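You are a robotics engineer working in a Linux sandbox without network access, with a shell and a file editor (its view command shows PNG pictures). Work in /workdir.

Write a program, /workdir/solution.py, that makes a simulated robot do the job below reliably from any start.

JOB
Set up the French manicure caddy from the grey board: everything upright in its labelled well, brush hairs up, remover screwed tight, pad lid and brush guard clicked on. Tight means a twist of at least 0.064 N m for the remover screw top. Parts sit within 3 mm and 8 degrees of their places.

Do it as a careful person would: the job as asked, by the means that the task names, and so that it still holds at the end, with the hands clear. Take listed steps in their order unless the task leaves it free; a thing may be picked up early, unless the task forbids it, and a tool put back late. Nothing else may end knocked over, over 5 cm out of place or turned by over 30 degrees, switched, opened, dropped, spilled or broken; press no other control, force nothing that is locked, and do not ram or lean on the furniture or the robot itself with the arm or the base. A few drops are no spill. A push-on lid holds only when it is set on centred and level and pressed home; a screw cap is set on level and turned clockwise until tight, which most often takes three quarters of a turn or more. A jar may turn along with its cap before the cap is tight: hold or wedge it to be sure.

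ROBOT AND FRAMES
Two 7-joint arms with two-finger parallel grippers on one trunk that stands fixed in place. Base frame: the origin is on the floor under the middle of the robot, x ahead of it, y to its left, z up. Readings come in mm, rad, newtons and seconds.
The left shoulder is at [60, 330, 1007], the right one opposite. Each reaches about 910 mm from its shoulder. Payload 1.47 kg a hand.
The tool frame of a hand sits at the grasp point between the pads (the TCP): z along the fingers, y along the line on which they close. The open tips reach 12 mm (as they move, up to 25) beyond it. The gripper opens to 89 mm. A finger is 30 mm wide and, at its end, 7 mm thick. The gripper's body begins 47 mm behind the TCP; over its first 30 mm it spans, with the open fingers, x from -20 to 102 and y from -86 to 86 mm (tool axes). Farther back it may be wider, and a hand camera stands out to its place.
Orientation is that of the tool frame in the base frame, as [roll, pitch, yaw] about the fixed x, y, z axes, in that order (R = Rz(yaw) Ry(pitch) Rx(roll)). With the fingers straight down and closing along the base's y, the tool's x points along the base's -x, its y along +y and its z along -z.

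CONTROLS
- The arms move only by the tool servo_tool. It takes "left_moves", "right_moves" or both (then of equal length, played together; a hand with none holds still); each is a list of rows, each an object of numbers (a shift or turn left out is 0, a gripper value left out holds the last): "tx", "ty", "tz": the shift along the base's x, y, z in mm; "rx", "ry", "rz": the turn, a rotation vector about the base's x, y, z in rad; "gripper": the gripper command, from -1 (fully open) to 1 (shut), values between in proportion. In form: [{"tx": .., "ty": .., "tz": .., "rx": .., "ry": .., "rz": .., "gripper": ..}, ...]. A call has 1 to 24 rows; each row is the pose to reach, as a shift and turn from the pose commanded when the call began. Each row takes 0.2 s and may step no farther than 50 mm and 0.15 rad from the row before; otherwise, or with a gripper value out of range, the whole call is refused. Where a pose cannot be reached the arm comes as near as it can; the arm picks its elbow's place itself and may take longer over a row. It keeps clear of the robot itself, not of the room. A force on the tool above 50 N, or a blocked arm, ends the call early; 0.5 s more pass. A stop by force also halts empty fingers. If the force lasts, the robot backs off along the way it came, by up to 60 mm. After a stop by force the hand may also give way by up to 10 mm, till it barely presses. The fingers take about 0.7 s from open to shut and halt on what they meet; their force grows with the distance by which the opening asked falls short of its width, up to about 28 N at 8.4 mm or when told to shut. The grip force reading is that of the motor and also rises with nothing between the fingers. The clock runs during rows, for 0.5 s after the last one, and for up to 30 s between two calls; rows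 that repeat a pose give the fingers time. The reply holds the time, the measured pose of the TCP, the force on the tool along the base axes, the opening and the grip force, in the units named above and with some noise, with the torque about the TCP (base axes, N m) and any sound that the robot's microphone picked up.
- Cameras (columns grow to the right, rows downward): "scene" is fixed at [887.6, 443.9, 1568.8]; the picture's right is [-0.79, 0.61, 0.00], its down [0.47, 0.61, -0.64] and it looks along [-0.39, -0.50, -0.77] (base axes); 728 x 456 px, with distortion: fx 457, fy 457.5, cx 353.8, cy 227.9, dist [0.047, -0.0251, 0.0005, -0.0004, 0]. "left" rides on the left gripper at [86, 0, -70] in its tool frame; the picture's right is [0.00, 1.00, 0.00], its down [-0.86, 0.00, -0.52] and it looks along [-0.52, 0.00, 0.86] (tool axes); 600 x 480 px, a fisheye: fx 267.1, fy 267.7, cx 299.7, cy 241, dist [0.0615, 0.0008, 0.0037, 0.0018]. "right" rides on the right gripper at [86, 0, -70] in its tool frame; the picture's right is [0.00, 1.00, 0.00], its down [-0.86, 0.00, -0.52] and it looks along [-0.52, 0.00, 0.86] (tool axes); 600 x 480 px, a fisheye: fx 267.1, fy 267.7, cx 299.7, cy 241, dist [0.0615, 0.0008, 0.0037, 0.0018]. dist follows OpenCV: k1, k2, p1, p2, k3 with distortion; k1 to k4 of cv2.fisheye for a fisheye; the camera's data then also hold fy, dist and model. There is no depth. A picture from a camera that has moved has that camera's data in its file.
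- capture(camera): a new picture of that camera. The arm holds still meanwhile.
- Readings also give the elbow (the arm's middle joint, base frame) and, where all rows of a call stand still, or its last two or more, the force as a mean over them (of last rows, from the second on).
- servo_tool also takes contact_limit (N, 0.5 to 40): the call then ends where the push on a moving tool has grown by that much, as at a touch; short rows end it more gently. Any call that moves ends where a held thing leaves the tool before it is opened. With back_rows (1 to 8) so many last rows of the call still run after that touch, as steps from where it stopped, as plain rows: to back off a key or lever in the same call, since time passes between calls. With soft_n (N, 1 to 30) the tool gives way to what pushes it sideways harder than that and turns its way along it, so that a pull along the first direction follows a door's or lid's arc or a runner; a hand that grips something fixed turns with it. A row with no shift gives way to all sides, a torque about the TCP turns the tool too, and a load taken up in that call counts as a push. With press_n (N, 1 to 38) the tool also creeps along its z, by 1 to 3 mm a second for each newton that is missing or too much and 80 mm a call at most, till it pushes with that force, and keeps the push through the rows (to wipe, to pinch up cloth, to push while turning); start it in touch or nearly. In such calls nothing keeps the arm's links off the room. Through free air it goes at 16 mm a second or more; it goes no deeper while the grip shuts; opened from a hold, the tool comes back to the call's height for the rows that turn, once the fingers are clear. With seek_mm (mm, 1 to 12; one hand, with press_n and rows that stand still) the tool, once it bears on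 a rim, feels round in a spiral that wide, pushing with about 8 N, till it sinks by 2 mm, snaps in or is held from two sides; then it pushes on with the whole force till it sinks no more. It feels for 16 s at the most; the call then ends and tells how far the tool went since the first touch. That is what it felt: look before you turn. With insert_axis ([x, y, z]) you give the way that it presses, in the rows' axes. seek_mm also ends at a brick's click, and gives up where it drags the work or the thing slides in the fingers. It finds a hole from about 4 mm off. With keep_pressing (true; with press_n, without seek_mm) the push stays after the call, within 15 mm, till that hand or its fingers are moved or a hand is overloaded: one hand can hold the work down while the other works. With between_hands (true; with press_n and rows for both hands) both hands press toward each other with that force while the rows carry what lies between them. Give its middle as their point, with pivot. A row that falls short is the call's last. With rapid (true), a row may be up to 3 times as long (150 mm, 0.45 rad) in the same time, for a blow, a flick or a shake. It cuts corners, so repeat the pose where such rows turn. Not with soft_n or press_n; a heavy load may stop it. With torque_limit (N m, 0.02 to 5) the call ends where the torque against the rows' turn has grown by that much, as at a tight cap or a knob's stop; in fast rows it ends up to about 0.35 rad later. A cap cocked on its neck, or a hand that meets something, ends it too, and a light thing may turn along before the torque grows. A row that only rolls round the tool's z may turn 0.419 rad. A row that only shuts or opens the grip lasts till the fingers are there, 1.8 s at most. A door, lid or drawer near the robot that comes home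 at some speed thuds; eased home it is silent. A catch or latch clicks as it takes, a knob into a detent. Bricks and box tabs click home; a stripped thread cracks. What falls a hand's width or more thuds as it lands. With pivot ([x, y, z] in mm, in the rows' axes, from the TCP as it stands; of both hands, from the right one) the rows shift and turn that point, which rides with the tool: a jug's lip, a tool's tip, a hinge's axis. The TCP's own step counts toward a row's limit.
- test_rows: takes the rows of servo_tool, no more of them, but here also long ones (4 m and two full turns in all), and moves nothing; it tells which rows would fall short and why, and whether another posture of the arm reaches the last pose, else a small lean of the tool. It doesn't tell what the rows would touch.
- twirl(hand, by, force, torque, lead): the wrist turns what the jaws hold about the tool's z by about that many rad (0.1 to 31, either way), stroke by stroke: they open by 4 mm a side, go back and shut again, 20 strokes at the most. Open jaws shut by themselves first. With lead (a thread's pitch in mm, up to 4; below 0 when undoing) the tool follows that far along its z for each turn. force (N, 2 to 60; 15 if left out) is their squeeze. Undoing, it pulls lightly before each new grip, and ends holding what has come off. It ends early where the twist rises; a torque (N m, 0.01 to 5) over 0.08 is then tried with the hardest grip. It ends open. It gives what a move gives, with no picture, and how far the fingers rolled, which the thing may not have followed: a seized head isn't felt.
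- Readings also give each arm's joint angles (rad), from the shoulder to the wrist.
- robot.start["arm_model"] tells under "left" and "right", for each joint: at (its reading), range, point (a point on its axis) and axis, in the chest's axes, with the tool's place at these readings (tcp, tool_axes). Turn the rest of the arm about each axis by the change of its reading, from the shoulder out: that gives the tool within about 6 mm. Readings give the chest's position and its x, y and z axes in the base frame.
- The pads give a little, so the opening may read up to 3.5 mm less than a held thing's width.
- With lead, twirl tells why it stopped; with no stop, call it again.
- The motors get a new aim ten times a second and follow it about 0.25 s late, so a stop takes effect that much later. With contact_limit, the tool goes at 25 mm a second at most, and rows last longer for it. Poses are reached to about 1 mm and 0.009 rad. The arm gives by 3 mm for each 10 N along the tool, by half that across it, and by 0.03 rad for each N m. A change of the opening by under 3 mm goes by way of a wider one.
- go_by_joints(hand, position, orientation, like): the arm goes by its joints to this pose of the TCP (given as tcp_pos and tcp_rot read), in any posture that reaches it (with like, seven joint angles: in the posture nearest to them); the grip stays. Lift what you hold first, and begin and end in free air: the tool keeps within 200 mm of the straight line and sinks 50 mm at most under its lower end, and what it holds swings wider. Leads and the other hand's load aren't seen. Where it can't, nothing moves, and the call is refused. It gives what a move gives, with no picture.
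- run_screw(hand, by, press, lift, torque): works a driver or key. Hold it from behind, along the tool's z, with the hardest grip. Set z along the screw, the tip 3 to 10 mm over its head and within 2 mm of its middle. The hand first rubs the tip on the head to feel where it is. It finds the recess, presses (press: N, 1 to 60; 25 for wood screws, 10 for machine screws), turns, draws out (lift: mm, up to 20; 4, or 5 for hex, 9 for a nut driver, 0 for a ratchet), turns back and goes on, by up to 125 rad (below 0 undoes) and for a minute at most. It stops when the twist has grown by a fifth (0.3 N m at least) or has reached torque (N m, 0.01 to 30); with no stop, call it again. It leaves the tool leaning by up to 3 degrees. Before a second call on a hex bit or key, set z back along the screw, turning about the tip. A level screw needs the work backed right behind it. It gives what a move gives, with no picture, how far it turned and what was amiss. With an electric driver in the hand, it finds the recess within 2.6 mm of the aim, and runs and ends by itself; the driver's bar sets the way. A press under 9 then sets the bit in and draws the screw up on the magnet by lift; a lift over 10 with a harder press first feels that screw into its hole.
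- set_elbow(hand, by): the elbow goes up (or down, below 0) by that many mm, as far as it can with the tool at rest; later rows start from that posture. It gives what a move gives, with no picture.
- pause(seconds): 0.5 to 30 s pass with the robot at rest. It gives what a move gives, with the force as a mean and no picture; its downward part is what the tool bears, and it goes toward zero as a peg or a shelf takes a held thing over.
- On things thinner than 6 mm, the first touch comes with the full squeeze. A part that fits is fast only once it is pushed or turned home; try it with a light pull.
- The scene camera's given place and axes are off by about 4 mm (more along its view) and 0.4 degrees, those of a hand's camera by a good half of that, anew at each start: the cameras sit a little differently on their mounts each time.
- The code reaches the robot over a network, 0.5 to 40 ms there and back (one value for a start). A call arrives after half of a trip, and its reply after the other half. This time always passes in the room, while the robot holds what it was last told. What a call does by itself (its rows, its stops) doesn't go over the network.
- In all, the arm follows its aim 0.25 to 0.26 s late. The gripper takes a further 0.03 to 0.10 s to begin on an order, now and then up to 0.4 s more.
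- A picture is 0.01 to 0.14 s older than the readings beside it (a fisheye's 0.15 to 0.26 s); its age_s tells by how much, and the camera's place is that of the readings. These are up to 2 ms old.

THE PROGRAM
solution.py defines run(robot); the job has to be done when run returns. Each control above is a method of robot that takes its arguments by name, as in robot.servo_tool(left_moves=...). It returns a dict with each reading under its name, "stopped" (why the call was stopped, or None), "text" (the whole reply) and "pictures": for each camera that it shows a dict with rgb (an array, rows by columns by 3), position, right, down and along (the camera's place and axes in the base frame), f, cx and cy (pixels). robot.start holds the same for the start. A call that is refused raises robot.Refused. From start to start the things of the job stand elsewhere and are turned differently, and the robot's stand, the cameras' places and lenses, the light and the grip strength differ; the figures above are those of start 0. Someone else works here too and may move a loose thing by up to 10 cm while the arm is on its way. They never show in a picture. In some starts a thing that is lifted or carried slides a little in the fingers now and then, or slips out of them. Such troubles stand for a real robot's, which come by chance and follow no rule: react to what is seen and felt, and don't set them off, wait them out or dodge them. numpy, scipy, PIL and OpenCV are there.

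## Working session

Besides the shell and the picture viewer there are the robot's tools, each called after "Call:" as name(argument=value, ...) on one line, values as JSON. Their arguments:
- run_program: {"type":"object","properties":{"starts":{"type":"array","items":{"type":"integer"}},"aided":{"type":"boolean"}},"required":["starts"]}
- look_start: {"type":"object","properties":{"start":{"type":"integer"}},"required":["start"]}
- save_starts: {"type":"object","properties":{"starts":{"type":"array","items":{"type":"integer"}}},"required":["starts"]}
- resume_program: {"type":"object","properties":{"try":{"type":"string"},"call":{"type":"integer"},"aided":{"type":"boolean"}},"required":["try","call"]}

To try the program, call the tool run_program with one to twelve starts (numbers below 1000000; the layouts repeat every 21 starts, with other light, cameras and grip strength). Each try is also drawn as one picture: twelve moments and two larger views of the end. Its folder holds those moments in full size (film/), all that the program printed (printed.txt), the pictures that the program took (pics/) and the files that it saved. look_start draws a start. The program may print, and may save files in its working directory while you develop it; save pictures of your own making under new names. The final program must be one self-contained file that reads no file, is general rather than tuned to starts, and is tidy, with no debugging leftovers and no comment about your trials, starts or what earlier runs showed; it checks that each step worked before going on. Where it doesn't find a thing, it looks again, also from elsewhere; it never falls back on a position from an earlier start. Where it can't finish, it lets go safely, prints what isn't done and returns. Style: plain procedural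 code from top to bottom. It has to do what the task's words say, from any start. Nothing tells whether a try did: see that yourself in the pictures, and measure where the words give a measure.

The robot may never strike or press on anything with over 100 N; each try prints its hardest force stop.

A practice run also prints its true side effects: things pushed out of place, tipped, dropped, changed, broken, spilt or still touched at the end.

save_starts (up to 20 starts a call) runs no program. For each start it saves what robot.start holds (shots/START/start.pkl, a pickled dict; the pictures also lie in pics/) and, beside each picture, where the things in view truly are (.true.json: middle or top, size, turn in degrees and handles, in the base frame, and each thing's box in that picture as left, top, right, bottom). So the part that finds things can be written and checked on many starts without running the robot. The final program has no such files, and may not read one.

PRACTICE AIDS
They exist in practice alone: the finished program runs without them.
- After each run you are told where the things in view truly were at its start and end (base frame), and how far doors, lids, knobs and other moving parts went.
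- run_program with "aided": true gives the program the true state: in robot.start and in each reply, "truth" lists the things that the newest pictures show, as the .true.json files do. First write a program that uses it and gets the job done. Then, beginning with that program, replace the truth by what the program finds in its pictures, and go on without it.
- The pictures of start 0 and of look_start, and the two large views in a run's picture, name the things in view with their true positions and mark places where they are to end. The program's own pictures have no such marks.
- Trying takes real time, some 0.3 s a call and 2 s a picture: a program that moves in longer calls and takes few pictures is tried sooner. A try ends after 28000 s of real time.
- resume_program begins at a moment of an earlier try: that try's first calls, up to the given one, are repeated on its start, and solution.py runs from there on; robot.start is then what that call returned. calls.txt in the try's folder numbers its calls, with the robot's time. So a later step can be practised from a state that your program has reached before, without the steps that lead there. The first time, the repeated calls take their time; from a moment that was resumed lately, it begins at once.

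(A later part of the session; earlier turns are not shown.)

View /workdir/runs/027_start121/film.png

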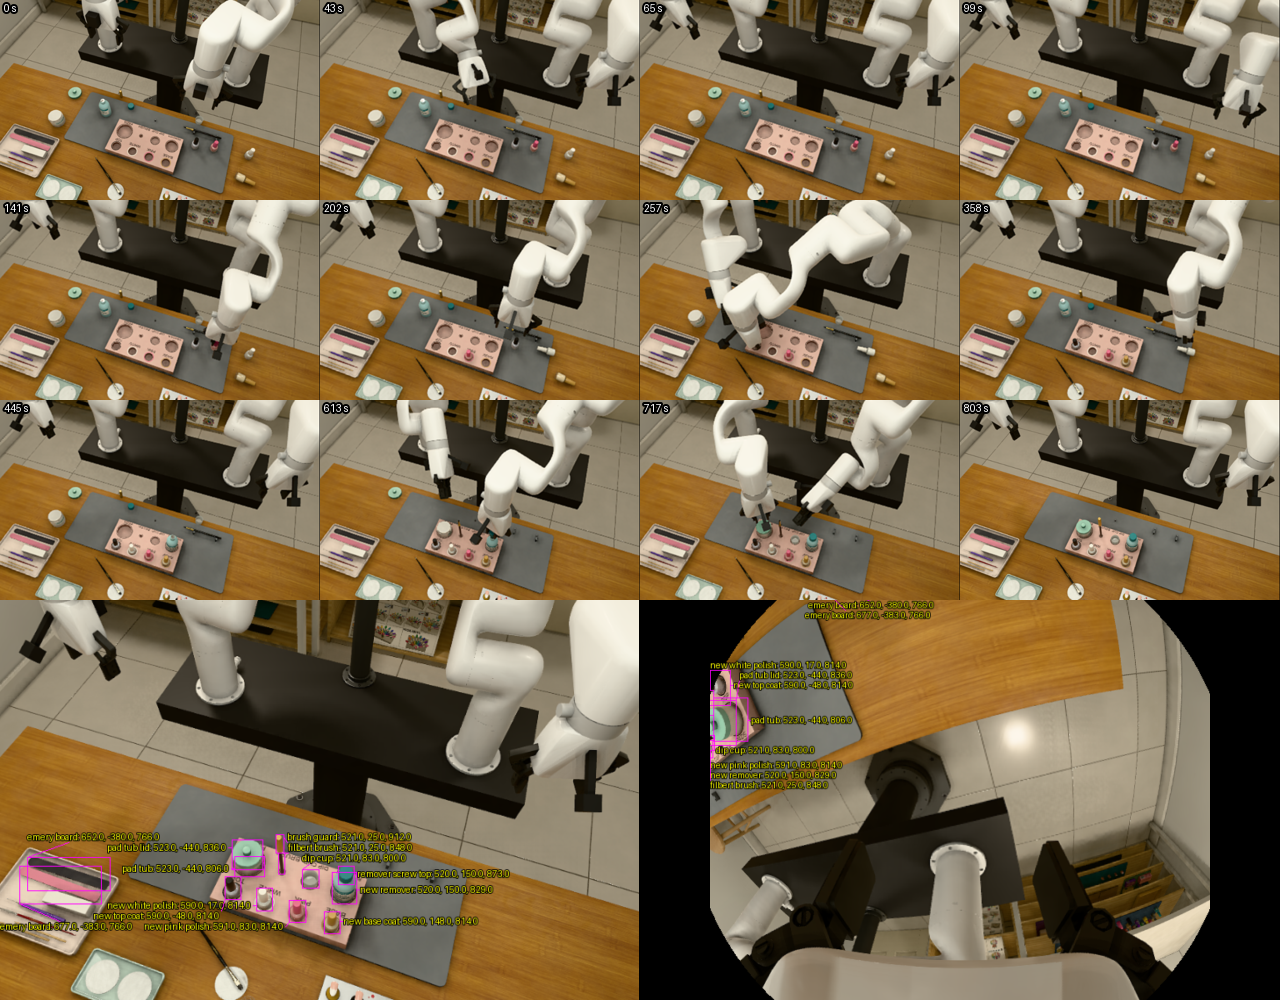

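Call:
run_program(starts=[127,128,129,130,131,132,133,134])

```text
start 127: the program ran to its end; ended at 786 s after 540 calls; force stops 0; side effects: none; picture: runs/028_start127/film.png
truly, at the start (base frame, mm): new white polish middle [463.0, 343.0, 800.0], turned 113.0 degrees; new top coat middle [381.0, 162.0, 800.0], turned 33.0 degrees; new base coat middle [521.0, 282.0, 800.0], turned 94.0 degrees; new pink polish middle [526.0, 462.0, 794.0], turned -70.0 degrees; new remover middle [505.0, -121.0, 815.0], turned 162.0 degrees; dip cup middle [467.0, 416.0, 779.0], turned 24.0 degrees; pad tub middle [388.0, -94.0, 792.0], turned 58.0 degrees; filbert brush middle [420.0, 295.0, 781.0], turned 2.0 degrees; remover screw top middle [382.0, 91.0, 775.0], turned 159.0 degrees; pad tub lid middle [548.0, -298.0, 772.0], turned -143.0 degrees; brush guard middle [493.0, -65.0, 789.0], turned 172.0 degrees; caddy block middle [547.0, 100.0, 781.0], turned -90.0 degrees; grey work board middle [500.0, 100.0, 771.0], turned -90.0 degrees; practice nail with the gold peg middle [695.0, 237.0, 784.0], turned -85.0 degrees
truly, at the end (base frame, mm): new white polish middle [590.0, 67.0, 814.0], turned 83.0 degrees; new top coat middle [589.0, 1.0, 814.0], turned 3.0 degrees; new base coat middle [591.0, 199.0, 814.0], turned 95.0 degrees; new pink polish middle [590.0, 132.0, 814.0], turned -110.0 degrees; new remover middle [521.0, 201.0, 829.0], turned 178.0 degrees; dip cup middle [521.0, 133.0, 800.0], turned -36.0 degrees; pad tub middle [524.0, 7.0, 806.0], turned 71.0 degrees; filbert brush middle [521.0, 75.0, 848.0], turned -31.0 degrees; remover screw top middle [521.0, 201.0, 873.0], turned 150.0 degrees; pad tub lid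 middle [524.0, 7.0, 836.0], turned -103.0 degrees; brush guard middle [521.0, 75.0, 912.0], turned -141.0 degrees; emery board middle [652.0, -330.0, 766.0], turned -89.0 degrees; emery board middle [677.0, -333.0, 766.0], turned -91.0 degrees; practice nail with the green peg middle [695.0, 413.0, 784.0], turned -97.0 degrees; practice nail with the blue peg middle [695.0, 369.0, 784.0], turned -93.0 degrees; grey work board middle [500.0, 100.0, 771.0], turned -90.0 degrees
truly, parts that move: left table drawer slides from 0 (shut) to 300 (open) mm: 0 at the start, 0 to 0 on the way, 0 at the end; right table drawer slides from 0 (shut) to 300 (open) mm: 0 at the start, 0 to 0 on the way, 0 at the end; clean-up brush bristles turns from -65 (shut) to 65 (open) degrees: 0 at the start, 0 to 0 on the way, 0 at the end; sanding bit turns from 0 (shut) to 360 (open) degrees: -0 at the start, -0 to -0 on the way, -0 at the end; electric nail file switch turns from -12 (shut) to 12 (open) degrees: -12 at the start, -12 to -12 on the way, -12 at the end
base coat: left hand, to its place
Trouble: the left arm was stopped: stopped in row 8 (left hand): the held thing left the tool; the commanded pose is now the measured one
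base coat: left hand, to its place
pink polish: left hand, to its place
white polish: left hand, to its place
top coat: right hand, to its place
remover: left hand, to its place
dip cup: left hand, to its place
pad tub: left hand, to its place
brush: left hand, to its place
screw top: left hand, to its place
pad lid: right hand, to its place
brush guard: left hand, to its place
The caddy is set up.

start 128: the program ran to its end; ended at 749 s after 544 calls; force stops 0; side effects: none; picture: runs/028_start128/film.png
truly, at the start (base frame, mm): new white polish middle [512.0, 313.0, 800.0], turned -138.0 degrees; new top coat middle [517.0, 432.0, 774.0], turned 4.0 degrees; new base coat middle [404.0, 111.0, 800.0], turned 95.0 degrees; new pink polish middle [546.0, 435.0, 794.0], turned -166.0 degrees; new remover middle [541.0, -132.0, 815.0], turned 175.0 degrees; dip cup middle [594.0, 232.0, 779.0], turned 20.0 degrees; pad tub middle [427.0, -301.0, 786.0], turned 74.0 degrees; filbert brush middle [420.0, 245.0, 781.0], turned 2.0 degrees; remover screw top middle [514.0, -303.0, 769.0], turned 99.0 degrees; pad tub lid middle [407.0, 41.0, 779.0], turned 156.0 degrees; brush guard middle [584.0, 318.0, 789.0], turned 77.0 degrees; grey work board middle [500.0, 50.0, 771.0], turned -90.0 degrees; caddy block middle [547.0, 50.0, 781.0], turned -90.0 degrees; emery board middle [652.0, -380.0, 766.0], turned -89.0 degrees; buffer block middle [708.0, -335.0, 776.0], turned -88.0 degrees; clean-up brush middle [692.0, -44.0, 764.0], turned 58.0 degrees
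truly, at the end (base frame, mm): new white polish middle [591.0, 17.0, 814.0], turned -168.0 degrees; new top coat middle [589.0, -49.0, 814.0], turned 155.0 degrees; new base coat middle [591.0, 148.0, 814.0], turned 105.0 degrees; new pink polish middle [590.0, 82.0, 814.0], turned 154.0 degrees; new remover middle [521.0, 151.0, 829.0], turned 176.0 degrees; dip cup middle [521.0, 82.0, 800.0], turned 26.0 degrees; pad tub middle [524.0, -43.0, 806.0], turned 104.0 degrees; filbert brush middle [521.0, 25.0, 848.0], turned -20.0 degrees; remover screw top middle [521.0, 151.0, 873.0], turned 39.0 degrees; pad tub lid middle [524.0, -43.0, 836.0], turned 146.0 degrees; brush guard middle [521.0, 25.0, 912.0], turned 36.0 degrees; emery board middle [652.0, -380.0, 766.0], turned -89.0 degrees; sanding bit middle [675.0, 505.0, 771.0], turned to -0.0 degrees (shut 0.0, open 360.0); emery board middle [677.0, -383.0, 766.0], turned -91.0 degrees; practice nail with the green peg middle [695.0, 363.0, 784.0], turned -97.0 degrees
truly, parts that move: right table drawer slides from 0 (shut) to 300 (open) mm: 0 at the start, 0 to 0 on the way, 0 at the end; left table drawer slides from 0 (shut) to 300 (open) mm: 0 at the start, 0 to 0 on the way, 0 at the end; sanding bit turns from 0 (shut) to 360 (open) degrees: -0 at the start, -0 to -0 on the way, -0 at the end; clean-up brush bristles turns from -65 (shut) to 65 (open) degrees: 0 at the start, 0 to 0 on the way, 0 at the end; electric nail file switch turns from -12 (shut) to 12 (open) degrees: -12 at the start, -12 to -12 on the way, -12 at the end
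base coat: left hand, to its place
pink polish: left hand, to its place
white polish: left hand, to its place
top coat: left hand, to a free spot
top coat: right hand, to its place
remover: right hand, to its place
dip cup: left hand, to its place
pad tub: right hand, to its place
brush: left hand, to its place
screw top: right hand, to its place
pad lid: right hand, to its place
brush guard: left hand, to its place
The caddy is set up.

start 129: the program ran to its end; ended at 689 s after 508 calls; force stops 0; side effects: none; picture: runs/028_start129/film.png
truly, at the start (base frame, mm): new white polish middle [451.0, 339.0, 794.0], turned 16.0 degrees; new top coat middle [401.0, -6.0, 800.0], turned -105.0 degrees; new base coat middle [365.0, -149.0, 794.0], turned 88.0 degrees; new pink polish middle [540.0, 136.0, 800.0], turned -174.0 degrees; new remover middle [395.0, -296.0, 815.0], turned 56.0 degrees; dip cup middle [387.0, -76.0, 779.0], turned -126.0 degrees; pad tub middle [551.0, -249.0, 792.0], turned 84.0 degrees; filbert brush middle [419.0, 145.0, 781.0], turned 2.0 degrees; remover screw top middle [421.0, -171.0, 775.0], turned 113.0 degrees; pad tub lid middle [582.0, -337.0, 778.0], turned -175.0 degrees; brush guard middle [388.0, 95.0, 789.0], turned -99.0 degrees; grey work board middle [500.0, -50.0, 771.0], turned -90.0 degrees; caddy block middle [547.0, -50.0, 781.0], turned -90.0 degrees
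truly, at the end (base frame, mm): new white polish middle [590.0, -84.0, 814.0], turned -24.0 degrees; new top coat middle [591.0, -149.0, 814.0], turned -125.0 degrees; new base coat middle [590.0, 48.0, 814.0], turned 117.0 degrees; new pink polish middle [590.0, -16.0, 814.0], turned 176.0 degrees; new remover middle [521.0, 51.0, 829.0], turned 43.0 degrees; dip cup middle [521.0, -17.0, 800.0], turned -125.0 degrees; pad tub middle [523.0, -143.0, 806.0], turned 95.0 degrees; filbert brush middle [522.0, -75.0, 849.0], turned 6.0 degrees; remover screw top middle [521.0, 51.0, 873.0], turned 91.0 degrees; pad tub lid middle [523.0, -143.0, 836.0], turned -135.0 degrees; brush guard middle [523.0, -74.0, 912.0], turned -125.0 degrees; emery board middle [652.0, -480.0, 766.0], turned -89.0 degrees; sanding bit middle [675.0, 405.0, 771.0], turned to -0.0 degrees (shut 0.0, open 360.0); electric nail file switch middle [675.0, 515.0, 785.0], turned to -12.0 degrees (shut -12.0, open 12.0); electric nail file middle [675.0, 484.0, 771.0], turned -90.0 degrees; emery board middle [677.0, -483.0, 766.0], turned -91.0 degrees
truly, parts that move: right table drawer slides from 0 (shut) to 300 (open) mm: 0 at the start, 0 to 0 on the way, 0 at the end; left table drawer slides from 0 (shut) to 300 (open) mm: 0 at the start, 0 to 0 on the way, 0 at the end; electric nail file switch turns from -12 (shut) to 12 (open) degrees: -12 at the start, -12 to -12 on the way, -12 at the end; sanding bit turns from 0 (shut) to 360 (open) degrees: -0 at the start, -0 to -0 on the way, -0 at the end; clean-up brush bristles turns from -65 (shut) to 65 (open) degrees: 0 at the start, 0 to 0 on the way, 0 at the end
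base coat: left hand, to its place
pink polish: left hand, to its place
white polish: left hand, to its place
top coat: right hand, to its place
remover: right hand, to its place
dip cup: left hand, to its place
pad tub: right hand, to its place
brush: left hand, to its place
screw top: right hand, to its place
pad lid: right hand, to its place
brush guard: right hand, to its place
The caddy is set up.

start 130: the program ran to its end; ended at 778 s after 547 calls; force stops 0; side effects: none; picture: runs/028_start130/film.png
truly, at the start (base frame, mm): new white polish middle [640.0, 297.0, 800.0], turned 37.0 degrees; new top coat middle [712.0, 337.0, 800.0], turned 99.0 degrees; new base coat middle [661.0, 450.0, 794.0], turned 123.0 degrees; new pink polish middle [546.0, 127.0, 800.0], turned 97.0 degrees; new remover middle [668.0, -108.0, 815.0], turned 38.0 degrees; dip cup middle [519.0, 277.0, 776.0], turned -142.0 degrees; pad tub middle [593.0, -169.0, 792.0], turned -90.0 degrees; filbert brush middle [570.0, 295.0, 781.0], turned 2.0 degrees; remover screw top middle [720.0, -208.0, 775.0], turned 51.0 degrees; pad tub lid middle [651.0, -287.0, 772.0], turned 99.0 degrees; brush guard middle [649.0, -197.0, 789.0], turned -26.0 degrees; grey work board middle [650.0, 100.0, 771.0], turned -90.0 degrees; caddy block middle [697.0, 100.0, 781.0], turned -90.0 degrees
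truly, at the end (base frame, mm): new white polish middle [740.0, 67.0, 814.0], turned 18.0 degrees; new top coat middle [740.0, 0.0, 814.0], turned 69.0 degrees; new base coat middle [741.0, 200.0, 814.0], turned 103.0 degrees; new pink polish middle [740.0, 132.0, 814.0], turned 97.0 degrees; new remover middle [671.0, 200.0, 829.0], turned 46.0 degrees; dip cup middle [671.0, 133.0, 800.0], turned 166.0 degrees; pad tub middle [673.0, 7.0, 806.0], turned -80.0 degrees; filbert brush middle [671.0, 75.0, 849.0], turned 1.0 degrees; remover screw top middle [671.0, 200.0, 873.0], turned 69.0 degrees; pad tub lid middle [673.0, 7.0, 836.0], turned 139.0 degrees; brush guard middle [671.0, 76.0, 912.0], turned -3.0 degrees
truly, parts that move: clean-up brush bristles turns from -65 (shut) to 65 (open) degrees: 0 at the start, 0 to 0 on the way, 0 at the end; right table drawer slides from 0 (shut) to 300 (open) mm: 0 at the start, 0 to 0 on the way, 0 at the end; sanding bit turns from 0 (shut) to 360 (open) degrees: -0 at the start, -0 to -0 on the way, -0 at the end; electric nail file switch turns from -12 (shut) to 12 (open) degrees: -12 at the start, -12 to -12 on the way, -12 at the end
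base coat: left hand, to its place
pink polish: left hand, to its place
white polish: left hand, to its place
top coat: left hand, to its place
remover: left hand, to its place
dip cup: left hand, to its place
pad tub: right hand, to its place
brush: left hand, to its place
screw top: right hand, to a free spot
screw top: left hand, to its place
pad lid: right hand, to its place
Trouble: the right arm was stopped: out of reach
brush guard: right hand, to its place
The caddy is set up.

start 131: the program ran to its end; ended at 708 s after 510 calls; force stops 0; side effects: none; picture: runs/028_start131/film.png
truly, at the start (base frame, mm): new white polish middle [655.0, 428.0, 774.0], turned 178.0 degrees; new top coat middle [733.0, 303.0, 800.0], turned 98.0 degrees; new base coat middle [536.0, 254.0, 800.0], turned -92.0 degrees; new pink polish middle [614.0, 270.0, 800.0], turned -79.0 degrees; new remover middle [589.0, -190.0, 815.0], turned -86.0 degrees; dip cup middle [522.0, 14.0, 777.0], turned -26.0 degrees; pad tub middle [554.0, -314.0, 786.0], turned -100.0 degrees; filbert brush middle [569.0, 245.0, 781.0], turned 2.0 degrees; remover screw top middle [522.0, 122.0, 773.0], turned -171.0 degrees; pad tub lid middle [573.0, -105.0, 778.0], turned 31.0 degrees; brush guard middle [607.0, 188.0, 789.0], turned -79.0 degrees; grey work board middle [650.0, 50.0, 771.0], turned -90.0 degrees; caddy block middle [697.0, 50.0, 781.0], turned -90.0 degrees
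truly, at the end (base frame, mm): new white polish middle [740.0, 17.0, 814.0], turned 167.0 degrees; new top coat middle [740.0, -50.0, 814.0], turned 69.0 degrees; new base coat middle [741.0, 149.0, 814.0], turned -92.0 degrees; new pink polish middle [740.0, 83.0, 814.0], turned -89.0 degrees; new remover middle [672.0, 150.0, 829.0], turned -77.0 degrees; dip cup middle [672.0, 84.0, 800.0], turned -76.0 degrees; pad tub middle [674.0, -43.0, 806.0], turned -70.0 degrees; filbert brush middle [671.0, 25.0, 848.0], turned -20.0 degrees; remover screw top middle [672.0, 150.0, 873.0], turned 157.0 degrees; pad tub lid middle [674.0, -43.0, 836.0], turned 51.0 degrees; brush guard middle [671.0, 25.0, 912.0], turned -98.0 degrees
truly, parts that move: clean-up brush bristles turns from -65 (shut) to 65 (open) degrees: 0 at the start, 0 to 0 on the way, 0 at the end; right table drawer slides from 0 (shut) to 300 (open) mm: 0 at the start, 0 to 0 on the way, 0 at the end; sanding bit turns from 0 (shut) to 360 (open) degrees: -0 at the start, -0 to -0 on the way, -0 at the end; electric nail file switch turns from -12 (shut) to 12 (open) degrees: -12 at the start, -12 to -12 on the way, -12 at the end
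base coat: left hand, to its place
pink polish: left hand, to its place
top coat: left hand, to its place
white polish: left hand, to its place
remover: left hand, to its place
dip cup: left hand, to its place
pad tub: right hand, to its place
brush: left hand, to its place
screw top: left hand, to its place
pad lid: right hand, to its place
brush guard: left hand, to its place
The caddy is set up.

start 132: the program ran to its end; ended at 779 s after 528 calls; force stops 0; side effects: none; picture: runs/028_start132/film.png
truly, at the start (base frame, mm): new white polish middle [571.0, 401.0, 794.0], turned -120.0 degrees; new top coat middle [600.0, 217.0, 800.0], turned 102.0 degrees; new base coat middle [547.0, 223.0, 800.0], turned 141.0 degrees; new pink polish middle [546.0, 375.0, 774.0], turned 3.0 degrees; new remover middle [440.0, -122.0, 815.0], turned 10.0 degrees; dip cup middle [423.0, 144.0, 777.0], turned -11.0 degrees; pad tub middle [629.0, -277.0, 792.0], turned 142.0 degrees; filbert brush middle [470.0, 195.0, 781.0], turned 2.0 degrees; remover screw top middle [626.0, -180.0, 775.0], turned -127.0 degrees; pad tub lid middle [613.0, -395.0, 772.0], turned 116.0 degrees; brush guard middle [502.0, 168.0, 789.0], turned -128.0 degrees; grey work board middle [550.0, 0.0, 771.0], turned -90.0 degrees; caddy block middle [597.0, 0.0, 781.0], turned -90.0 degrees; practice nail with the black peg middle [745.0, 181.0, 784.0], turned -85.0 degrees; practice nail with the white peg middle [745.0, 225.0, 784.0], turned -90.0 degrees; practice nail with the gold peg middle [745.0, 137.0, 784.0], turned -85.0 degrees
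truly, at the end (base frame, mm): new white polish middle [640.0, -34.0, 814.0], turned -162.0 degrees; new top coat middle [641.0, -99.0, 814.0], turned 71.0 degrees; new base coat middle [640.0, 99.0, 814.0], turned 131.0 degrees; new pink polish middle [640.0, 32.0, 814.0], turned -91.0 degrees; new remover middle [571.0, 101.0, 829.0], turned -10.0 degrees; dip cup middle [572.0, 33.0, 800.0], turned 31.0 degrees; pad tub middle [574.0, -94.0, 806.0], turned 163.0 degrees; filbert brush middle [571.0, -25.0, 848.0], turned -10.0 degrees; remover screw top middle [571.0, 101.0, 873.0], turned -78.0 degrees; pad tub lid middle [574.0, -94.0, 836.0], turned 166.0 degrees; brush guard middle [571.0, -25.0, 912.0], turned -145.0 degrees
truly, parts that move: left table drawer slides from 0 (shut) to 300 (open) mm: 0 at the start, 0 to 0 on the way, 0 at the end; clean-up brush bristles turns from -65 (shut) to 65 (open) degrees: 0 at the start, 0 to 0 on the way, 0 at the end; sanding bit turns from 0 (shut) to 360 (open) degrees: -0 at the start, -0 to -0 on the way, -0 at the end; electric nail file switch turns from -12 (shut) to 12 (open) degrees: -12 at the start, -12 to -12 on the way, -12 at the end
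base coat: left hand, to its place
white polish: left hand, to its place
top coat: left hand, to its place
pink polish: left hand, to its place
remover: left hand, to its place
dip cup: right hand, to its place
pad tub: right hand, to its place
brush: left hand, to its place
screw top: right hand, to its place
pad lid: right hand, to its place
brush guard: left hand, to its place
The caddy is set up.

start 133: the program ran to its end; ended at 769 s after 529 calls; force stops 0; side effects: none; picture: runs/028_start133/film.png
truly, at the start (base frame, mm): new white polish middle [648.0, 306.0, 800.0], turned -78.0 degrees; new top coat middle [592.0, 505.0, 794.0], turned 53.0 degrees; new base coat middle [503.0, 146.0, 800.0], turned 120.0 degrees; new pink polish middle [565.0, 467.0, 774.0], turned 38.0 degrees; new remover middle [673.0, -121.0, 815.0], turned 83.0 degrees; dip cup middle [466.0, 258.0, 773.0], turned -92.0 degrees; pad tub middle [631.0, -205.0, 792.0], turned 31.0 degrees; filbert brush middle [519.0, 295.0, 781.0], turned 2.0 degrees; remover screw top middle [501.0, -22.0, 775.0], turned -179.0 degrees; pad tub lid middle [513.0, -163.0, 778.0], turned 119.0 degrees; brush guard middle [690.0, -192.0, 789.0], turned 104.0 degrees; grey work board middle [600.0, 100.0, 771.0], turned -90.0 degrees; caddy block middle [647.0, 100.0, 781.0], turned -90.0 degrees
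truly, at the end (base frame, mm): new white polish middle [690.0, 68.0, 814.0], turned -97.0 degrees; new top coat middle [691.0, 2.0, 814.0], turned 11.0 degrees; new base coat middle [691.0, 199.0, 814.0], turned 129.0 degrees; new pink polish middle [691.0, 133.0, 814.0], turned -22.0 degrees; new remover middle [622.0, 200.0, 829.0], turned 107.0 degrees; dip cup middle [622.0, 133.0, 800.0], turned -131.0 degrees; pad tub middle [623.0, 7.0, 806.0], turned 51.0 degrees; filbert brush middle [621.0, 75.0, 848.0], turned 2.0 degrees; remover screw top middle [622.0, 200.0, 873.0], turned -155.0 degrees; pad tub lid middle [623.0, 7.0, 836.0], turned 139.0 degrees; brush guard middle [621.0, 75.0, 912.0], turned 128.0 degrees
truly, parts that move: clean-up brush bristles turns from -65 (shut) to 65 (open) degrees: 0 at the start, 0 to 0 on the way, 0 at the end; sanding bit turns from 0 (shut) to 360 (open) degrees: -0 at the start, -0 to -0 on the way, -0 at the end; electric nail file switch turns from -12 (shut) to 12 (open) degrees: -12 at the start, -12 to -12 on the way, -12 at the end
base coat: left hand, to its place
white polish: left hand, to its place
top coat: left hand, to its place
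pink polish: left hand, to its place
remover: left hand, to its place
dip cup: left hand, to its place
pad tub: right hand, to its place
brush: left hand, to its place
screw top: left hand, to its place
pad lid: right hand, to its place
brush guard: right hand, to its place
The caddy is set up.

start 134: the program ran to its end; ended at 729 s after 519 calls; force stops 0; side effects: none; picture: runs/028_start134/film.png
truly, at the start (base frame, mm): new white polish middle [331.0, 295.0, 800.0], turned 63.0 degrees; new top coat middle [389.0, 417.0, 800.0], turned 14.0 degrees; new base coat middle [532.0, 467.0, 794.0], turned 8.0 degrees; new pink polish middle [547.0, 379.0, 800.0], turned -94.0 degrees; new remover middle [542.0, -301.0, 781.0], turned 2.0 degrees; dip cup middle [382.0, -85.0, 779.0], turned -47.0 degrees; pad tub middle [410.0, -241.0, 789.0], turned -4.0 degrees; filbert brush middle [370.0, 295.0, 781.0], turned 2.0 degrees; remover screw top middle [318.0, 229.0, 772.0], turned 96.0 degrees; pad tub lid middle [366.0, -156.0, 778.0], turned -165.0 degrees; brush guard middle [423.0, 285.0, 789.0], turned 127.0 degrees; practice nail with the blue peg middle [645.0, 369.0, 784.0], turned -93.0 degrees; practice nail with the green peg middle [645.0, 413.0, 784.0], turned -97.0 degrees; practice nail with the white peg middle [645.0, 325.0, 784.0], turned -90.0 degrees; practice nail with the black peg middle [645.0, 281.0, 784.0], turned -85.0 degrees; steel nail plate middle [645.0, 325.0, 762.0], turned -90.0 degrees
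truly, at the end (base frame, mm): new white polish middle [541.0, 67.0, 814.0], turned 43.0 degrees; new top coat middle [540.0, 0.0, 814.0], turned -25.0 degrees; new base coat middle [540.0, 198.0, 814.0], turned -32.0 degrees; new pink polish middle [539.0, 133.0, 814.0], turned -124.0 degrees; new remover middle [472.0, 201.0, 829.0], turned 19.0 degrees; dip cup middle [471.0, 133.0, 800.0], turned -37.0 degrees; pad tub middle [473.0, 8.0, 806.0], turned -4.0 degrees; filbert brush middle [472.0, 75.0, 849.0], turned 8.0 degrees; remover screw top middle [472.0, 201.0, 873.0], turned 121.0 degrees; pad tub lid middle [473.0, 8.0, 836.0], turned -154.0 degrees; brush guard middle [473.0, 75.0, 912.0], turned 117.0 degrees; emery board middle [602.0, -330.0, 766.0], turned -89.0 degrees; practice nail with the green peg middle [645.0, 413.0, 784.0], turned -97.0 degrees; practice nail with the blue peg middle [645.0, 369.0, 784.0], turned -93.0 degrees; emery board middle [627.0, -333.0, 766.0], turned -91.0 degrees; practice nail with the white peg middle [645.0, 325.0, 784.0], turned -90.0 degrees
truly, parts that move: right table drawer slides from 0 (shut) to 300 (open) mm: 0 at the start, 0 to 0 on the way, 0 at the end; clean-up brush bristles turns from -65 (shut) to 65 (open) degrees: 0 at the start, 0 to 0 on the way, 0 at the end; sanding bit turns from 0 (shut) to 360 (open) degrees: -0 at the start, -0 to -0 on the way, -0 at the end; electric nail file switch turns from -12 (shut) to 12 (open) degrees: -12 at the start, -12 to -12 on the way, -12 at the end; left table drawer slides from 0 (shut) to 300 (open) mm: 0 at the start, 0 to 0 on the way, 0 at the end
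base coat: left hand, to its place
pink polish: left hand, to its place
white polish: left hand, to its place
top coat: left hand, to its place
dip cup: right hand, to its place
pad tub: right hand, to its place
remover: right hand, to its place
brush: left hand, to its place
screw top: right hand, to its place
pad lid: right hand, to its place
brush guard: left hand, to its place
The caddy is set up.
```

```bash
cd /workdir; cmp solution.py runs/028_start134/solution.py && echo same; ls runs/028_start130/pics | grep png | sed 's/.png//g; s/_left/l/g; s/_right/r/g' | tail -42 | tr '\n' ' '; echo; tail -75 runs/028_start130/calls.txt | awk '{printf "%s:%s:%s ",$1,$2,substr($4,1,4)}'
```

```text
same
311r 322l 323r 334r 338r 350r 351l 364r 365l 372l 376l 389l 390r 402l 403r 410r 414r 425r 426l 440r 441l 448l 451l 465l 466r 507l 512r 515r 529r 530l 540r 541l 550r 553r 566r 567l 580r 581l 587l 590l 594r 597r 
473:673.9:serv 474:674.3:test 475:680.0:serv 476:680.9:serv 477:682.2:serv 478:683.2:serv 479:683.9:serv 480:683.9:capt 481:684.0:capt 482:685.5:serv 483:686.5:serv 484:687.2:serv 485:688.8:serv 486:692.0:serv 487:692.9:serv 488:694.1:serv 489:695.0:serv 490:695.7:serv 491:695.7:capt 492:695.8:capt 493:701.3:serv 494:702.6:serv 495:703.6:serv 496:706.6:go_b 497:706.9:test 498:707.1:test 499:710.9:serv 500:711.6:serv 501:711.6:capt 502:714.1:serv 503:714.8:serv 504:714.9:capt 505:716.4:serv 506:718.1:serv 507:719.8:serv 508:720.9:serv 509:722.1:serv 510:726.8:serv 511:727.1:test 512:730.6:serv 513:731.4:serv 514:733.0:serv 515:733.7:serv 516:733.7:capt 517:733.8:capt 518:735.6:serv 519:736.6:serv 520:737.3:serv 521:738.0:serv 522:738.7:serv 523:741.9:serv 524:745.9:serv 525:746.6:serv 526:747.7:serv 527:748.9:serv 528:749.8:serv 529:750.5:serv 530:750.5:capt 531:750.6:capt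 532:755.6:serv 533:759.2:serv 534:761.5:serv 535:762.2:serv 536:762.3:capt 537:764.0:serv 538:764.7:serv 539:764.7:capt 540:767.5:serv 541:770.6:serv 542:771.3:serv 543:771.3:capt 544:773.0:serv 545:773.8:serv 546:773.8:capt 547:777.6:serv 
```

View /workdir/runs/028_start130/film.png

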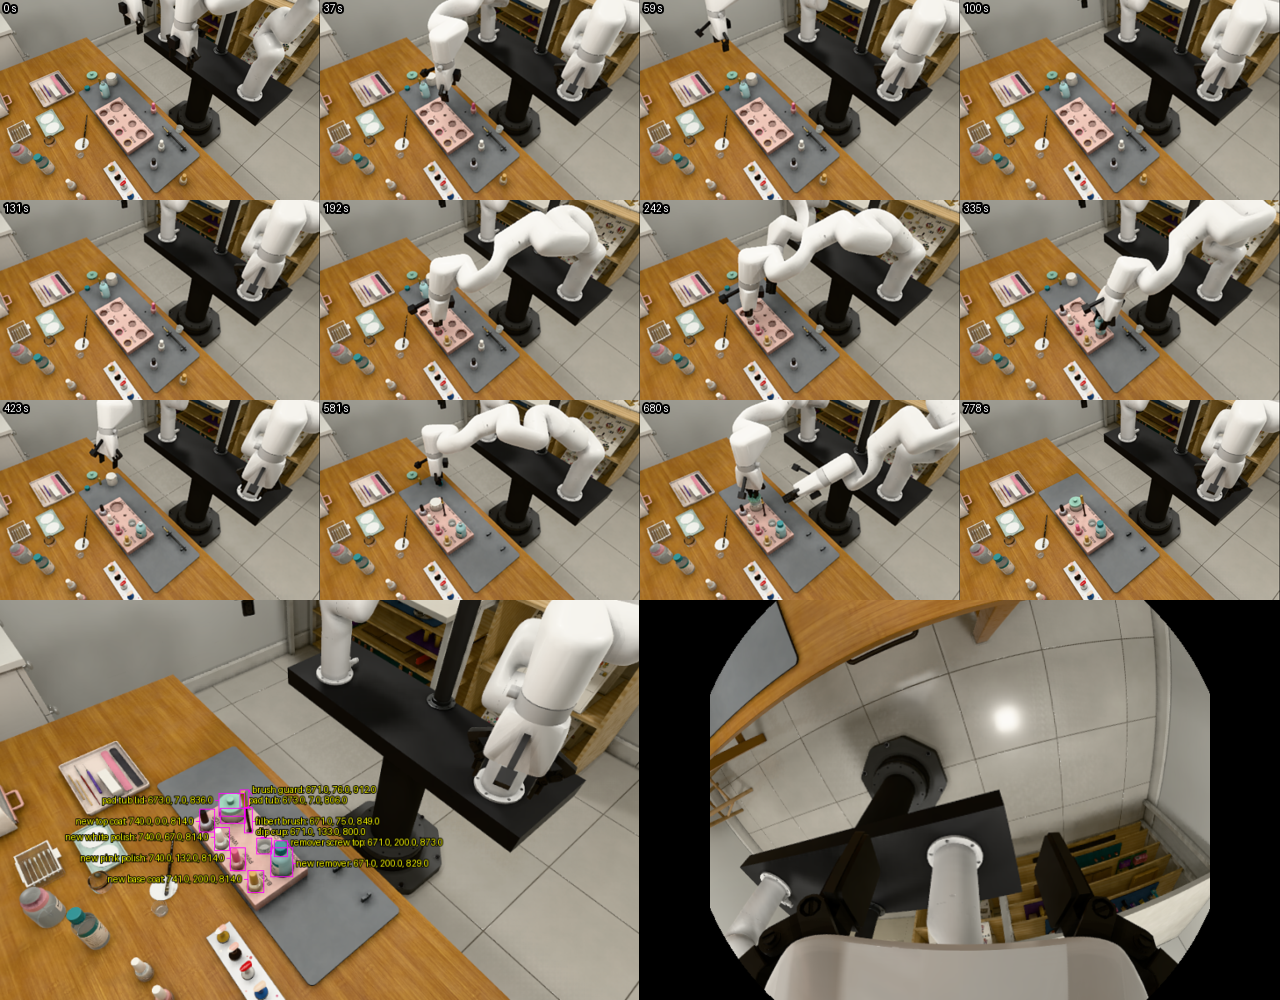

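```bash
cd /workdir; ls -d runs/019* runs/020*; f=$(ls runs/020*/prog_used.py 2>/dev/null | head -1); echo "measured with: $f"; if [ -n "$f" ]; then diff <(sed -n '/^def twist_holds/,/^def let_go/p' $f) <(sed -n '/^def twist_holds/,/^def let_go/p' solution.py) && echo "tightening code unchanged"; fi; cat runs/020*/printed.txt | head -30; python3 dev/lint.py solution.py; grep -n -i "trial\|debug\|start [0-9]\|runs/\|truth\|todo\|open(" solution.py; awk 'length>125' solution.py | wc -l
```

```text
runs/019_start76
runs/020_start74
measured with: 
start top -38.0 bottle -28.0 rel -10.0 z 873.0
['-0.060', '-0.050', '-0.140', '-0.120']
undo top -32.0 bottle -24.0 rel -8.0 z 873.0
['-0.110', '-0.120', '-0.150', '-0.110']
undo top -25.0 bottle -21.0 rel -4.0 z 873.0
['-0.130', '-0.130', '-0.110', '-0.120']
undo top -19.0 bottle -19.0 rel 0.0 z 874.0
['-0.080', '-0.060', '-0.150', '-0.170']
undo top -12.0 bottle -17.0 rel 5.0 z 874.0
['-0.120', '-0.160', '-0.160', '-0.120']
undo top -5.0 bottle -15.0 rel 10.0 z 874.0
['0.010', '0.070', '0.110', '0.070']
redo top -11.0 bottle -19.0 rel 8.0 z 873.0
['0.070', '0.110', '0.090', '0.080']
redo top -17.0 bottle -21.0 rel 4.0 z 873.0
['0.090', '0.120', '0.080', '0.060']
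redo top -24.0 bottle -24.0 rel 0.0 z 873.0
['0.050', '0.120', '0.150', '0.150']
redo top -30.0 bottle -28.0 rel -2.0 z 873.0
['0.150', '0.170', '0.160', '0.140']
redo top -37.0 bottle -31.0 rel -6.0 z 873.0
['0.140', '0.120', '0.130', '0.170']
redo top -43.0 bottle -38.0 rel -5.0 z 873.0
['0.140', '0.170', '0.120', '0.170']
redo top -50.0 bottle -44.0 rel -6.0 z 873.0
undo limit 0.06 -0.030S
 top -49.0 bottle -43.0 rel -6.0 z 873.0
undo limit 0.08 0.030S
 top -46.0 bottle -41.0 rel -5.0 z 874.0
undo limit 0.1 0.000S
S attrs used once: []
no docstring: ['run']
0
```

Call:
run_program(starts=[135,136,137,138,139])

```text
start 135: the program ran to its end; ended at 817 s after 547 calls; force stops 0; side effects: none; picture: runs/029_start135/film.png
truly, at the start (base frame, mm): new white polish middle [590.0, 424.0, 774.0], turned 139.0 degrees; new top coat middle [441.0, 119.0, 800.0], turned -115.0 degrees; new base coat middle [576.0, 323.0, 800.0], turned 149.0 degrees; new pink polish middle [554.0, 446.0, 794.0], turned -134.0 degrees; new remover middle [411.0, -63.0, 815.0], turned 107.0 degrees; dip cup middle [367.0, 212.0, 776.0], turned 92.0 degrees; pad tub middle [556.0, -144.0, 792.0], turned -23.0 degrees; filbert brush middle [419.0, 245.0, 781.0], turned 2.0 degrees; remover screw top middle [462.0, -132.0, 775.0], turned 43.0 degrees; pad tub lid middle [416.0, -253.0, 778.0], turned 74.0 degrees; brush guard middle [510.0, 231.0, 789.0], turned 65.0 degrees; caddy block middle [547.0, 50.0, 781.0], turned -90.0 degrees; grey work board middle [500.0, 50.0, 771.0], turned -90.0 degrees; clean-up brush middle [692.0, -44.0, 764.0], turned 58.0 degrees; practice nail with the black peg middle [695.0, 231.0, 784.0], turned -85.0 degrees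; practice nail with the gold peg middle [695.0, 187.0, 784.0], turned -85.0 degrees
truly, at the end (base frame, mm): new white polish middle [590.0, 16.0, 814.0], turned -162.0 degrees; new top coat middle [590.0, -50.0, 814.0], turned -134.0 degrees; new base coat middle [590.0, 150.0, 814.0], turned 128.0 degrees; new pink polish middle [591.0, 83.0, 814.0], turned -164.0 degrees; new remover middle [521.0, 151.0, 829.0], turned 98.0 degrees; dip cup middle [521.0, 83.0, 800.0], turned 121.0 degrees; pad tub middle [524.0, -43.0, 806.0], turned -13.0 degrees; filbert brush middle [521.0, 24.0, 848.0], turned -11.0 degrees; remover screw top middle [521.0, 151.0, 873.0], turned 22.0 degrees; pad tub lid middle [524.0, -43.0, 836.0], turned 104.0 degrees; brush guard middle [521.0, 24.0, 912.0], turned 78.0 degrees; emery board middle [652.0, -380.0, 766.0], turned -89.0 degrees; emery board middle [677.0, -383.0, 766.0], turned -91.0 degrees; sanding bit middle [675.0, 505.0, 771.0], turned to -0.0 degrees (shut 0.0, open 360.0); practice nail with the green peg middle [695.0, 363.0, 784.0], turned -97.0 degrees
truly, parts that move: right table drawer slides from 0 (shut) to 300 (open) mm: 0 at the start, 0 to 0 on the way, 0 at the end; left table drawer slides from 0 (shut) to 300 (open) mm: 0 at the start, 0 to 0 on the way, 0 at the end; sanding bit turns from 0 (shut) to 360 (open) degrees: -0 at the start, -0 to -0 on the way, -0 at the end; clean-up brush bristles turns from -65 (shut) to 65 (open) degrees: 0 at the start, 0 to 0 on the way, 0 at the end; electric nail file switch turns from -12 (shut) to 12 (open) degrees: -12 at the start, -12 to -12 on the way, -12 at the end
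base coat: left hand, to its place
pink polish: left hand, to its place
top coat: right hand, to its place
white polish: left hand, to a free spot
white polish: right hand, to its place
remover: left hand, to its place
dip cup: right hand, to its place
pad tub: right hand, to its place
brush: left hand, to its place
screw top: left hand, to its place
pad lid: right hand, to its place
brush guard: left hand, to its place
The caddy is set up.

start 136: the program ran to its end; ended at 727 s after 510 calls; force stops 0; side effects: none; picture: runs/029_start136/film.png
truly, at the start (base frame, mm): new white polish middle [379.0, 451.0, 794.0], turned 105.0 degrees; new top coat middle [434.0, 346.0, 800.0], turned -98.0 degrees; new base coat middle [535.0, 316.0, 800.0], turned 64.0 degrees; new pink polish middle [515.0, 493.0, 794.0], turned -140.0 degrees; new remover middle [487.0, -93.0, 815.0], turned 149.0 degrees; dip cup middle [332.0, 71.0, 779.0], turned 93.0 degrees; pad tub middle [339.0, -61.0, 792.0], turned -82.0 degrees; filbert brush middle [370.0, 295.0, 781.0], turned 2.0 degrees; remover screw top middle [342.0, 22.0, 775.0], turned -63.0 degrees; pad tub lid middle [468.0, -290.0, 772.0], turned 127.0 degrees; brush guard middle [400.0, 178.0, 789.0], turned -12.0 degrees; practice nail with the green peg middle [645.0, 413.0, 784.0], turned -97.0 degrees; practice nail with the blue peg middle [645.0, 369.0, 784.0], turned -93.0 degrees; caddy block middle [497.0, 100.0, 781.0], turned -90.0 degrees; practice nail with the white peg middle [645.0, 325.0, 784.0], turned -90.0 degrees; grey work board middle [450.0, 100.0, 771.0], turned -90.0 degrees
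truly, at the end (base frame, mm): new white polish middle [540.0, 67.0, 814.0], turned 51.0 degrees; new top coat middle [540.0, 1.0, 814.0], turned -128.0 degrees; new base coat middle [540.0, 198.0, 814.0], turned 53.0 degrees; new pink polish middle [541.0, 133.0, 814.0], turned 177.0 degrees; new remover middle [471.0, 199.0, 829.0], turned 152.0 degrees; dip cup middle [472.0, 133.0, 800.0], turned 74.0 degrees; pad tub middle [473.0, 8.0, 806.0], turned -74.0 degrees; filbert brush middle [471.0, 75.0, 848.0], turned -15.0 degrees; remover screw top middle [471.0, 199.0, 873.0], turned -50.0 degrees; pad tub lid middle [473.0, 8.0, 836.0], turned 158.0 degrees; brush guard middle [471.0, 75.0, 912.0], turned -14.0 degrees; emery board middle [602.0, -330.0, 766.0], turned -89.0 degrees; practice nail with the green peg middle [645.0, 413.0, 784.0], turned -97.0 degrees; practice nail with the blue peg middle [645.0, 369.0, 784.0], turned -93.0 degrees; emery board middle [627.0, -333.0, 766.0], turned -91.0 degrees; practice nail with the white peg middle [645.0, 325.0, 784.0], turned -90.0 degrees
truly, parts that move: clean-up brush bristles turns from -65 (shut) to 65 (open) degrees: 0 at the start, 0 to 0 on the way, 0 at the end; sanding bit turns from 0 (shut) to 360 (open) degrees: -0 at the start, -0 to -0 on the way, -0 at the end; electric nail file switch turns from -12 (shut) to 12 (open) degrees: -12 at the start, -12 to -12 on the way, -12 at the end
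base coat: left hand, to its place
pink polish: left hand, to its place
white polish: left hand, to its place
top coat: left hand, to its place
remover: left hand, to its place
dip cup: right hand, to its place
pad tub: right hand, to its place
brush: left hand, to its place
screw top: left hand, to its place
pad lid: right hand, to its place
brush guard: left hand, to its place
The caddy is set up.

start 137: the program ran to its end; ended at 740 s after 514 calls; force stops 0; side effects: none; picture: runs/029_start137/film.png
truly, at the start (base frame, mm): new white polish middle [515.0, -23.0, 800.0], turned 28.0 degrees; new top coat middle [558.0, 213.0, 800.0], turned 177.0 degrees; new base coat middle [654.0, 269.0, 794.0], turned 106.0 degrees; new pink polish middle [580.0, 144.0, 800.0], turned -123.0 degrees; new remover middle [642.0, -344.0, 815.0], turned -10.0 degrees; dip cup middle [605.0, -284.0, 779.0], turned -14.0 degrees; pad tub middle [650.0, -428.0, 791.0], turned 124.0 degrees; filbert brush middle [519.0, 95.0, 781.0], turned 2.0 degrees; remover screw top middle [510.0, -127.0, 775.0], turned 25.0 degrees; pad tub lid middle [503.0, -389.0, 778.0], turned 125.0 degrees; brush guard middle [457.0, -136.0, 783.0], turned -133.0 degrees; grey work board middle [600.0, -100.0, 771.0], turned -90.0 degrees; caddy block middle [647.0, -100.0, 781.0], turned -90.0 degrees; practice nail with the white peg middle [795.0, 125.0, 784.0], turned -90.0 degrees; practice nail with the black peg middle [795.0, 81.0, 784.0], turned -85.0 degrees; practice nail with the blue peg middle [795.0, 169.0, 784.0], turned -93.0 degrees
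truly, at the end (base frame, mm): new white polish middle [689.0, -133.0, 814.0], turned 18.0 degrees; new top coat middle [691.0, -199.0, 814.0], turned 137.0 degrees; new base coat middle [691.0, 0.0, 814.0], turned 87.0 degrees; new pink polish middle [691.0, -67.0, 814.0], turned -143.0 degrees; new remover middle [621.0, 0.0, 829.0], turned 6.0 degrees; dip cup middle [621.0, -67.0, 800.0], turned 86.0 degrees; pad tub middle [624.0, -193.0, 806.0], turned -149.0 degrees; filbert brush middle [621.0, -125.0, 848.0], turned 20.0 degrees; remover screw top middle [621.0, 0.0, 873.0], turned -9.0 degrees; pad tub lid middle [624.0, -193.0, 836.0], turned 176.0 degrees; brush guard middle [621.0, -125.0, 912.0], turned -141.0 degrees
truly, parts that move: clean-up brush bristles turns from -65 (shut) to 65 (open) degrees: 0 at the start, 0 to 0 on the way, 0 at the end; sanding bit turns from 0 (shut) to 360 (open) degrees: -0 at the start, -0 to -0 on the way, -0 at the end; electric nail file switch turns from -12 (shut) to 12 (open) degrees: -12 at the start, -12 to -12 on the way, -12 at the end
base coat: left hand, to its place
pink polish: right hand, to its place
white polish: right hand, to its place
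top coat: right hand, to its place
remover: right hand, to its place
dip cup: right hand, to its place
pad tub: right hand, to its place
brush: right hand, to its place
screw top: right hand, to its place
pad lid: right hand, to its place
brush guard: right hand, to its place
The caddy is set up.

start 138: the program ran to its end; ended at 756 s after 520 calls; force stops 0; side effects: none; picture: runs/029_start138/film.png
truly, at the start (base frame, mm): new white polish middle [662.0, 250.0, 800.0], turned 165.0 degrees; new top coat middle [674.0, 317.0, 800.0], turned 3.0 degrees; new base coat middle [587.0, 365.0, 794.0], turned 36.0 degrees; new pink polish middle [581.0, 242.0, 800.0], turned 5.0 degrees; new remover middle [611.0, -387.0, 809.0], turned -107.0 degrees; dip cup middle [473.0, -14.0, 777.0], turned -150.0 degrees; pad tub middle [571.0, -305.0, 792.0], turned -36.0 degrees; filbert brush middle [520.0, 195.0, 781.0], turned 2.0 degrees; remover screw top middle [627.0, 187.0, 775.0], turned 1.0 degrees; pad tub lid middle [520.0, 67.0, 778.0], turned -88.0 degrees; brush guard middle [459.0, 118.0, 783.0], turned -41.0 degrees; grey work board middle [600.0, 0.0, 771.0], turned -90.0 degrees; caddy block middle [647.0, 0.0, 781.0], turned -90.0 degrees
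truly, at the end (base frame, mm): new white polish middle [690.0, -32.0, 814.0], turned 145.0 degrees; new top coat middle [690.0, -100.0, 814.0], turned -21.0 degrees; new base coat middle [690.0, 98.0, 814.0], turned 15.0 degrees; new pink polish middle [691.0, 33.0, 814.0], turned -15.0 degrees; new remover middle [621.0, 100.0, 829.0], turned -54.0 degrees; dip cup middle [621.0, 33.0, 800.0], turned 167.0 degrees; pad tub middle [623.0, -94.0, 806.0], turned -16.0 degrees; filbert brush middle [621.0, -26.0, 848.0], turned 0.0 degrees; remover screw top middle [621.0, 100.0, 873.0], turned -55.0 degrees; pad tub lid middle [623.0, -94.0, 836.0], turned -97.0 degrees; brush guard middle [621.0, -26.0, 912.0], turned -81.0 degrees
truly, parts that move: clean-up brush bristles turns from -65 (shut) to 65 (open) degrees: 0 at the start, 0 to 0 on the way, 0 at the end; sanding bit turns from 0 (shut) to 360 (open) degrees: -0 at the start, -0 to -0 on the way, -0 at the end; electric nail file switch turns from -12 (shut) to 12 (open) degrees: -12 at the start, -12 to -12 on the way, -12 at the end
base coat: left hand, to its place
pink polish: left hand, to its place
white polish: left hand, to its place
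top coat: left hand, to its place
remover: right hand, to its place
dip cup: left hand, to its place
pad tub: right hand, to its place
brush: left hand, to its place
screw top: left hand, to its place
pad lid: right hand, to its place
brush guard: right hand, to its place
The caddy is set up.

start 139: the program ran to its end; ended at 804 s after 569 calls; force stops 0; side effects: none; picture: runs/029_start139/film.png
truly, at the start (base frame, mm): new white polish middle [631.0, 431.0, 775.0], turned -1.0 degrees; new top coat middle [548.0, 273.0, 800.0], turned 19.0 degrees; new base coat middle [443.0, -16.0, 800.0], turned -93.0 degrees; new pink polish middle [517.0, 444.0, 794.0], turned -165.0 degrees; new remover middle [439.0, -164.0, 815.0], turned 110.0 degrees; dip cup middle [424.0, 271.0, 777.0], turned -89.0 degrees; pad tub middle [586.0, -249.0, 792.0], turned -172.0 degrees; filbert brush middle [469.0, 245.0, 781.0], turned 2.0 degrees; remover screw top middle [439.0, 104.0, 775.0], turned 75.0 degrees; pad tub lid middle [457.0, -235.0, 778.0], turned -92.0 degrees; brush guard middle [577.0, -106.0, 789.0], turned -176.0 degrees; grey work board middle [550.0, 50.0, 771.0], turned -90.0 degrees; caddy block middle [597.0, 50.0, 781.0], turned -90.0 degrees; practice nail with the gold peg middle [745.0, 187.0, 784.0], turned -85.0 degrees; practice nail with the black peg middle [745.0, 231.0, 784.0], turned -85.0 degrees; practice nail with the white peg middle [745.0, 275.0, 784.0], turned -90.0 degrees
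truly, at the end (base frame, mm): new white polish middle [640.0, 18.0, 814.0], turned -93.0 degrees; new top coat middle [640.0, -49.0, 814.0], turned 2.0 degrees; new base coat middle [639.0, 149.0, 814.0], turned -73.0 degrees; new pink polish middle [640.0, 82.0, 814.0], turned 166.0 degrees; new remover middle [572.0, 150.0, 829.0], turned 131.0 degrees; dip cup middle [571.0, 82.0, 800.0], turned -62.0 degrees; pad tub middle [574.0, -42.0, 806.0], turned -162.0 degrees; filbert brush middle [571.0, 25.0, 848.0], turned -12.0 degrees; remover screw top middle [572.0, 150.0, 873.0], turned 76.0 degrees; pad tub lid middle [574.0, -42.0, 836.0], turned -61.0 degrees; brush guard middle [571.0, 25.0, 912.0], turned 137.0 degrees
truly, parts that move: clean-up brush bristles turns from -65 (shut) to 65 (open) degrees: 0 at the start, 0 to 0 on the way, 0 at the end; sanding bit turns from 0 (shut) to 360 (open) degrees: -0 at the start, -0 to -0 on the way, -0 at the end; electric nail file switch turns from -12 (shut) to 12 (open) degrees: -12 at the start, -12 to -12 on the way, -12 at the end
base coat: left hand, to its place
pink polish: left hand, to its place
top coat: left hand, to its place
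white polish: left hand, to its place
remover: left hand, to its place
dip cup: right hand, to its place
pad tub: right hand, to its place
Trouble: the fingers did not hold the pad tub
pad tub: right hand, to its place
brush: left hand, to its place
screw top: left hand, to its place
pad lid: right hand, to its place
brush guard: right hand, to its place
The caddy is set up.
```

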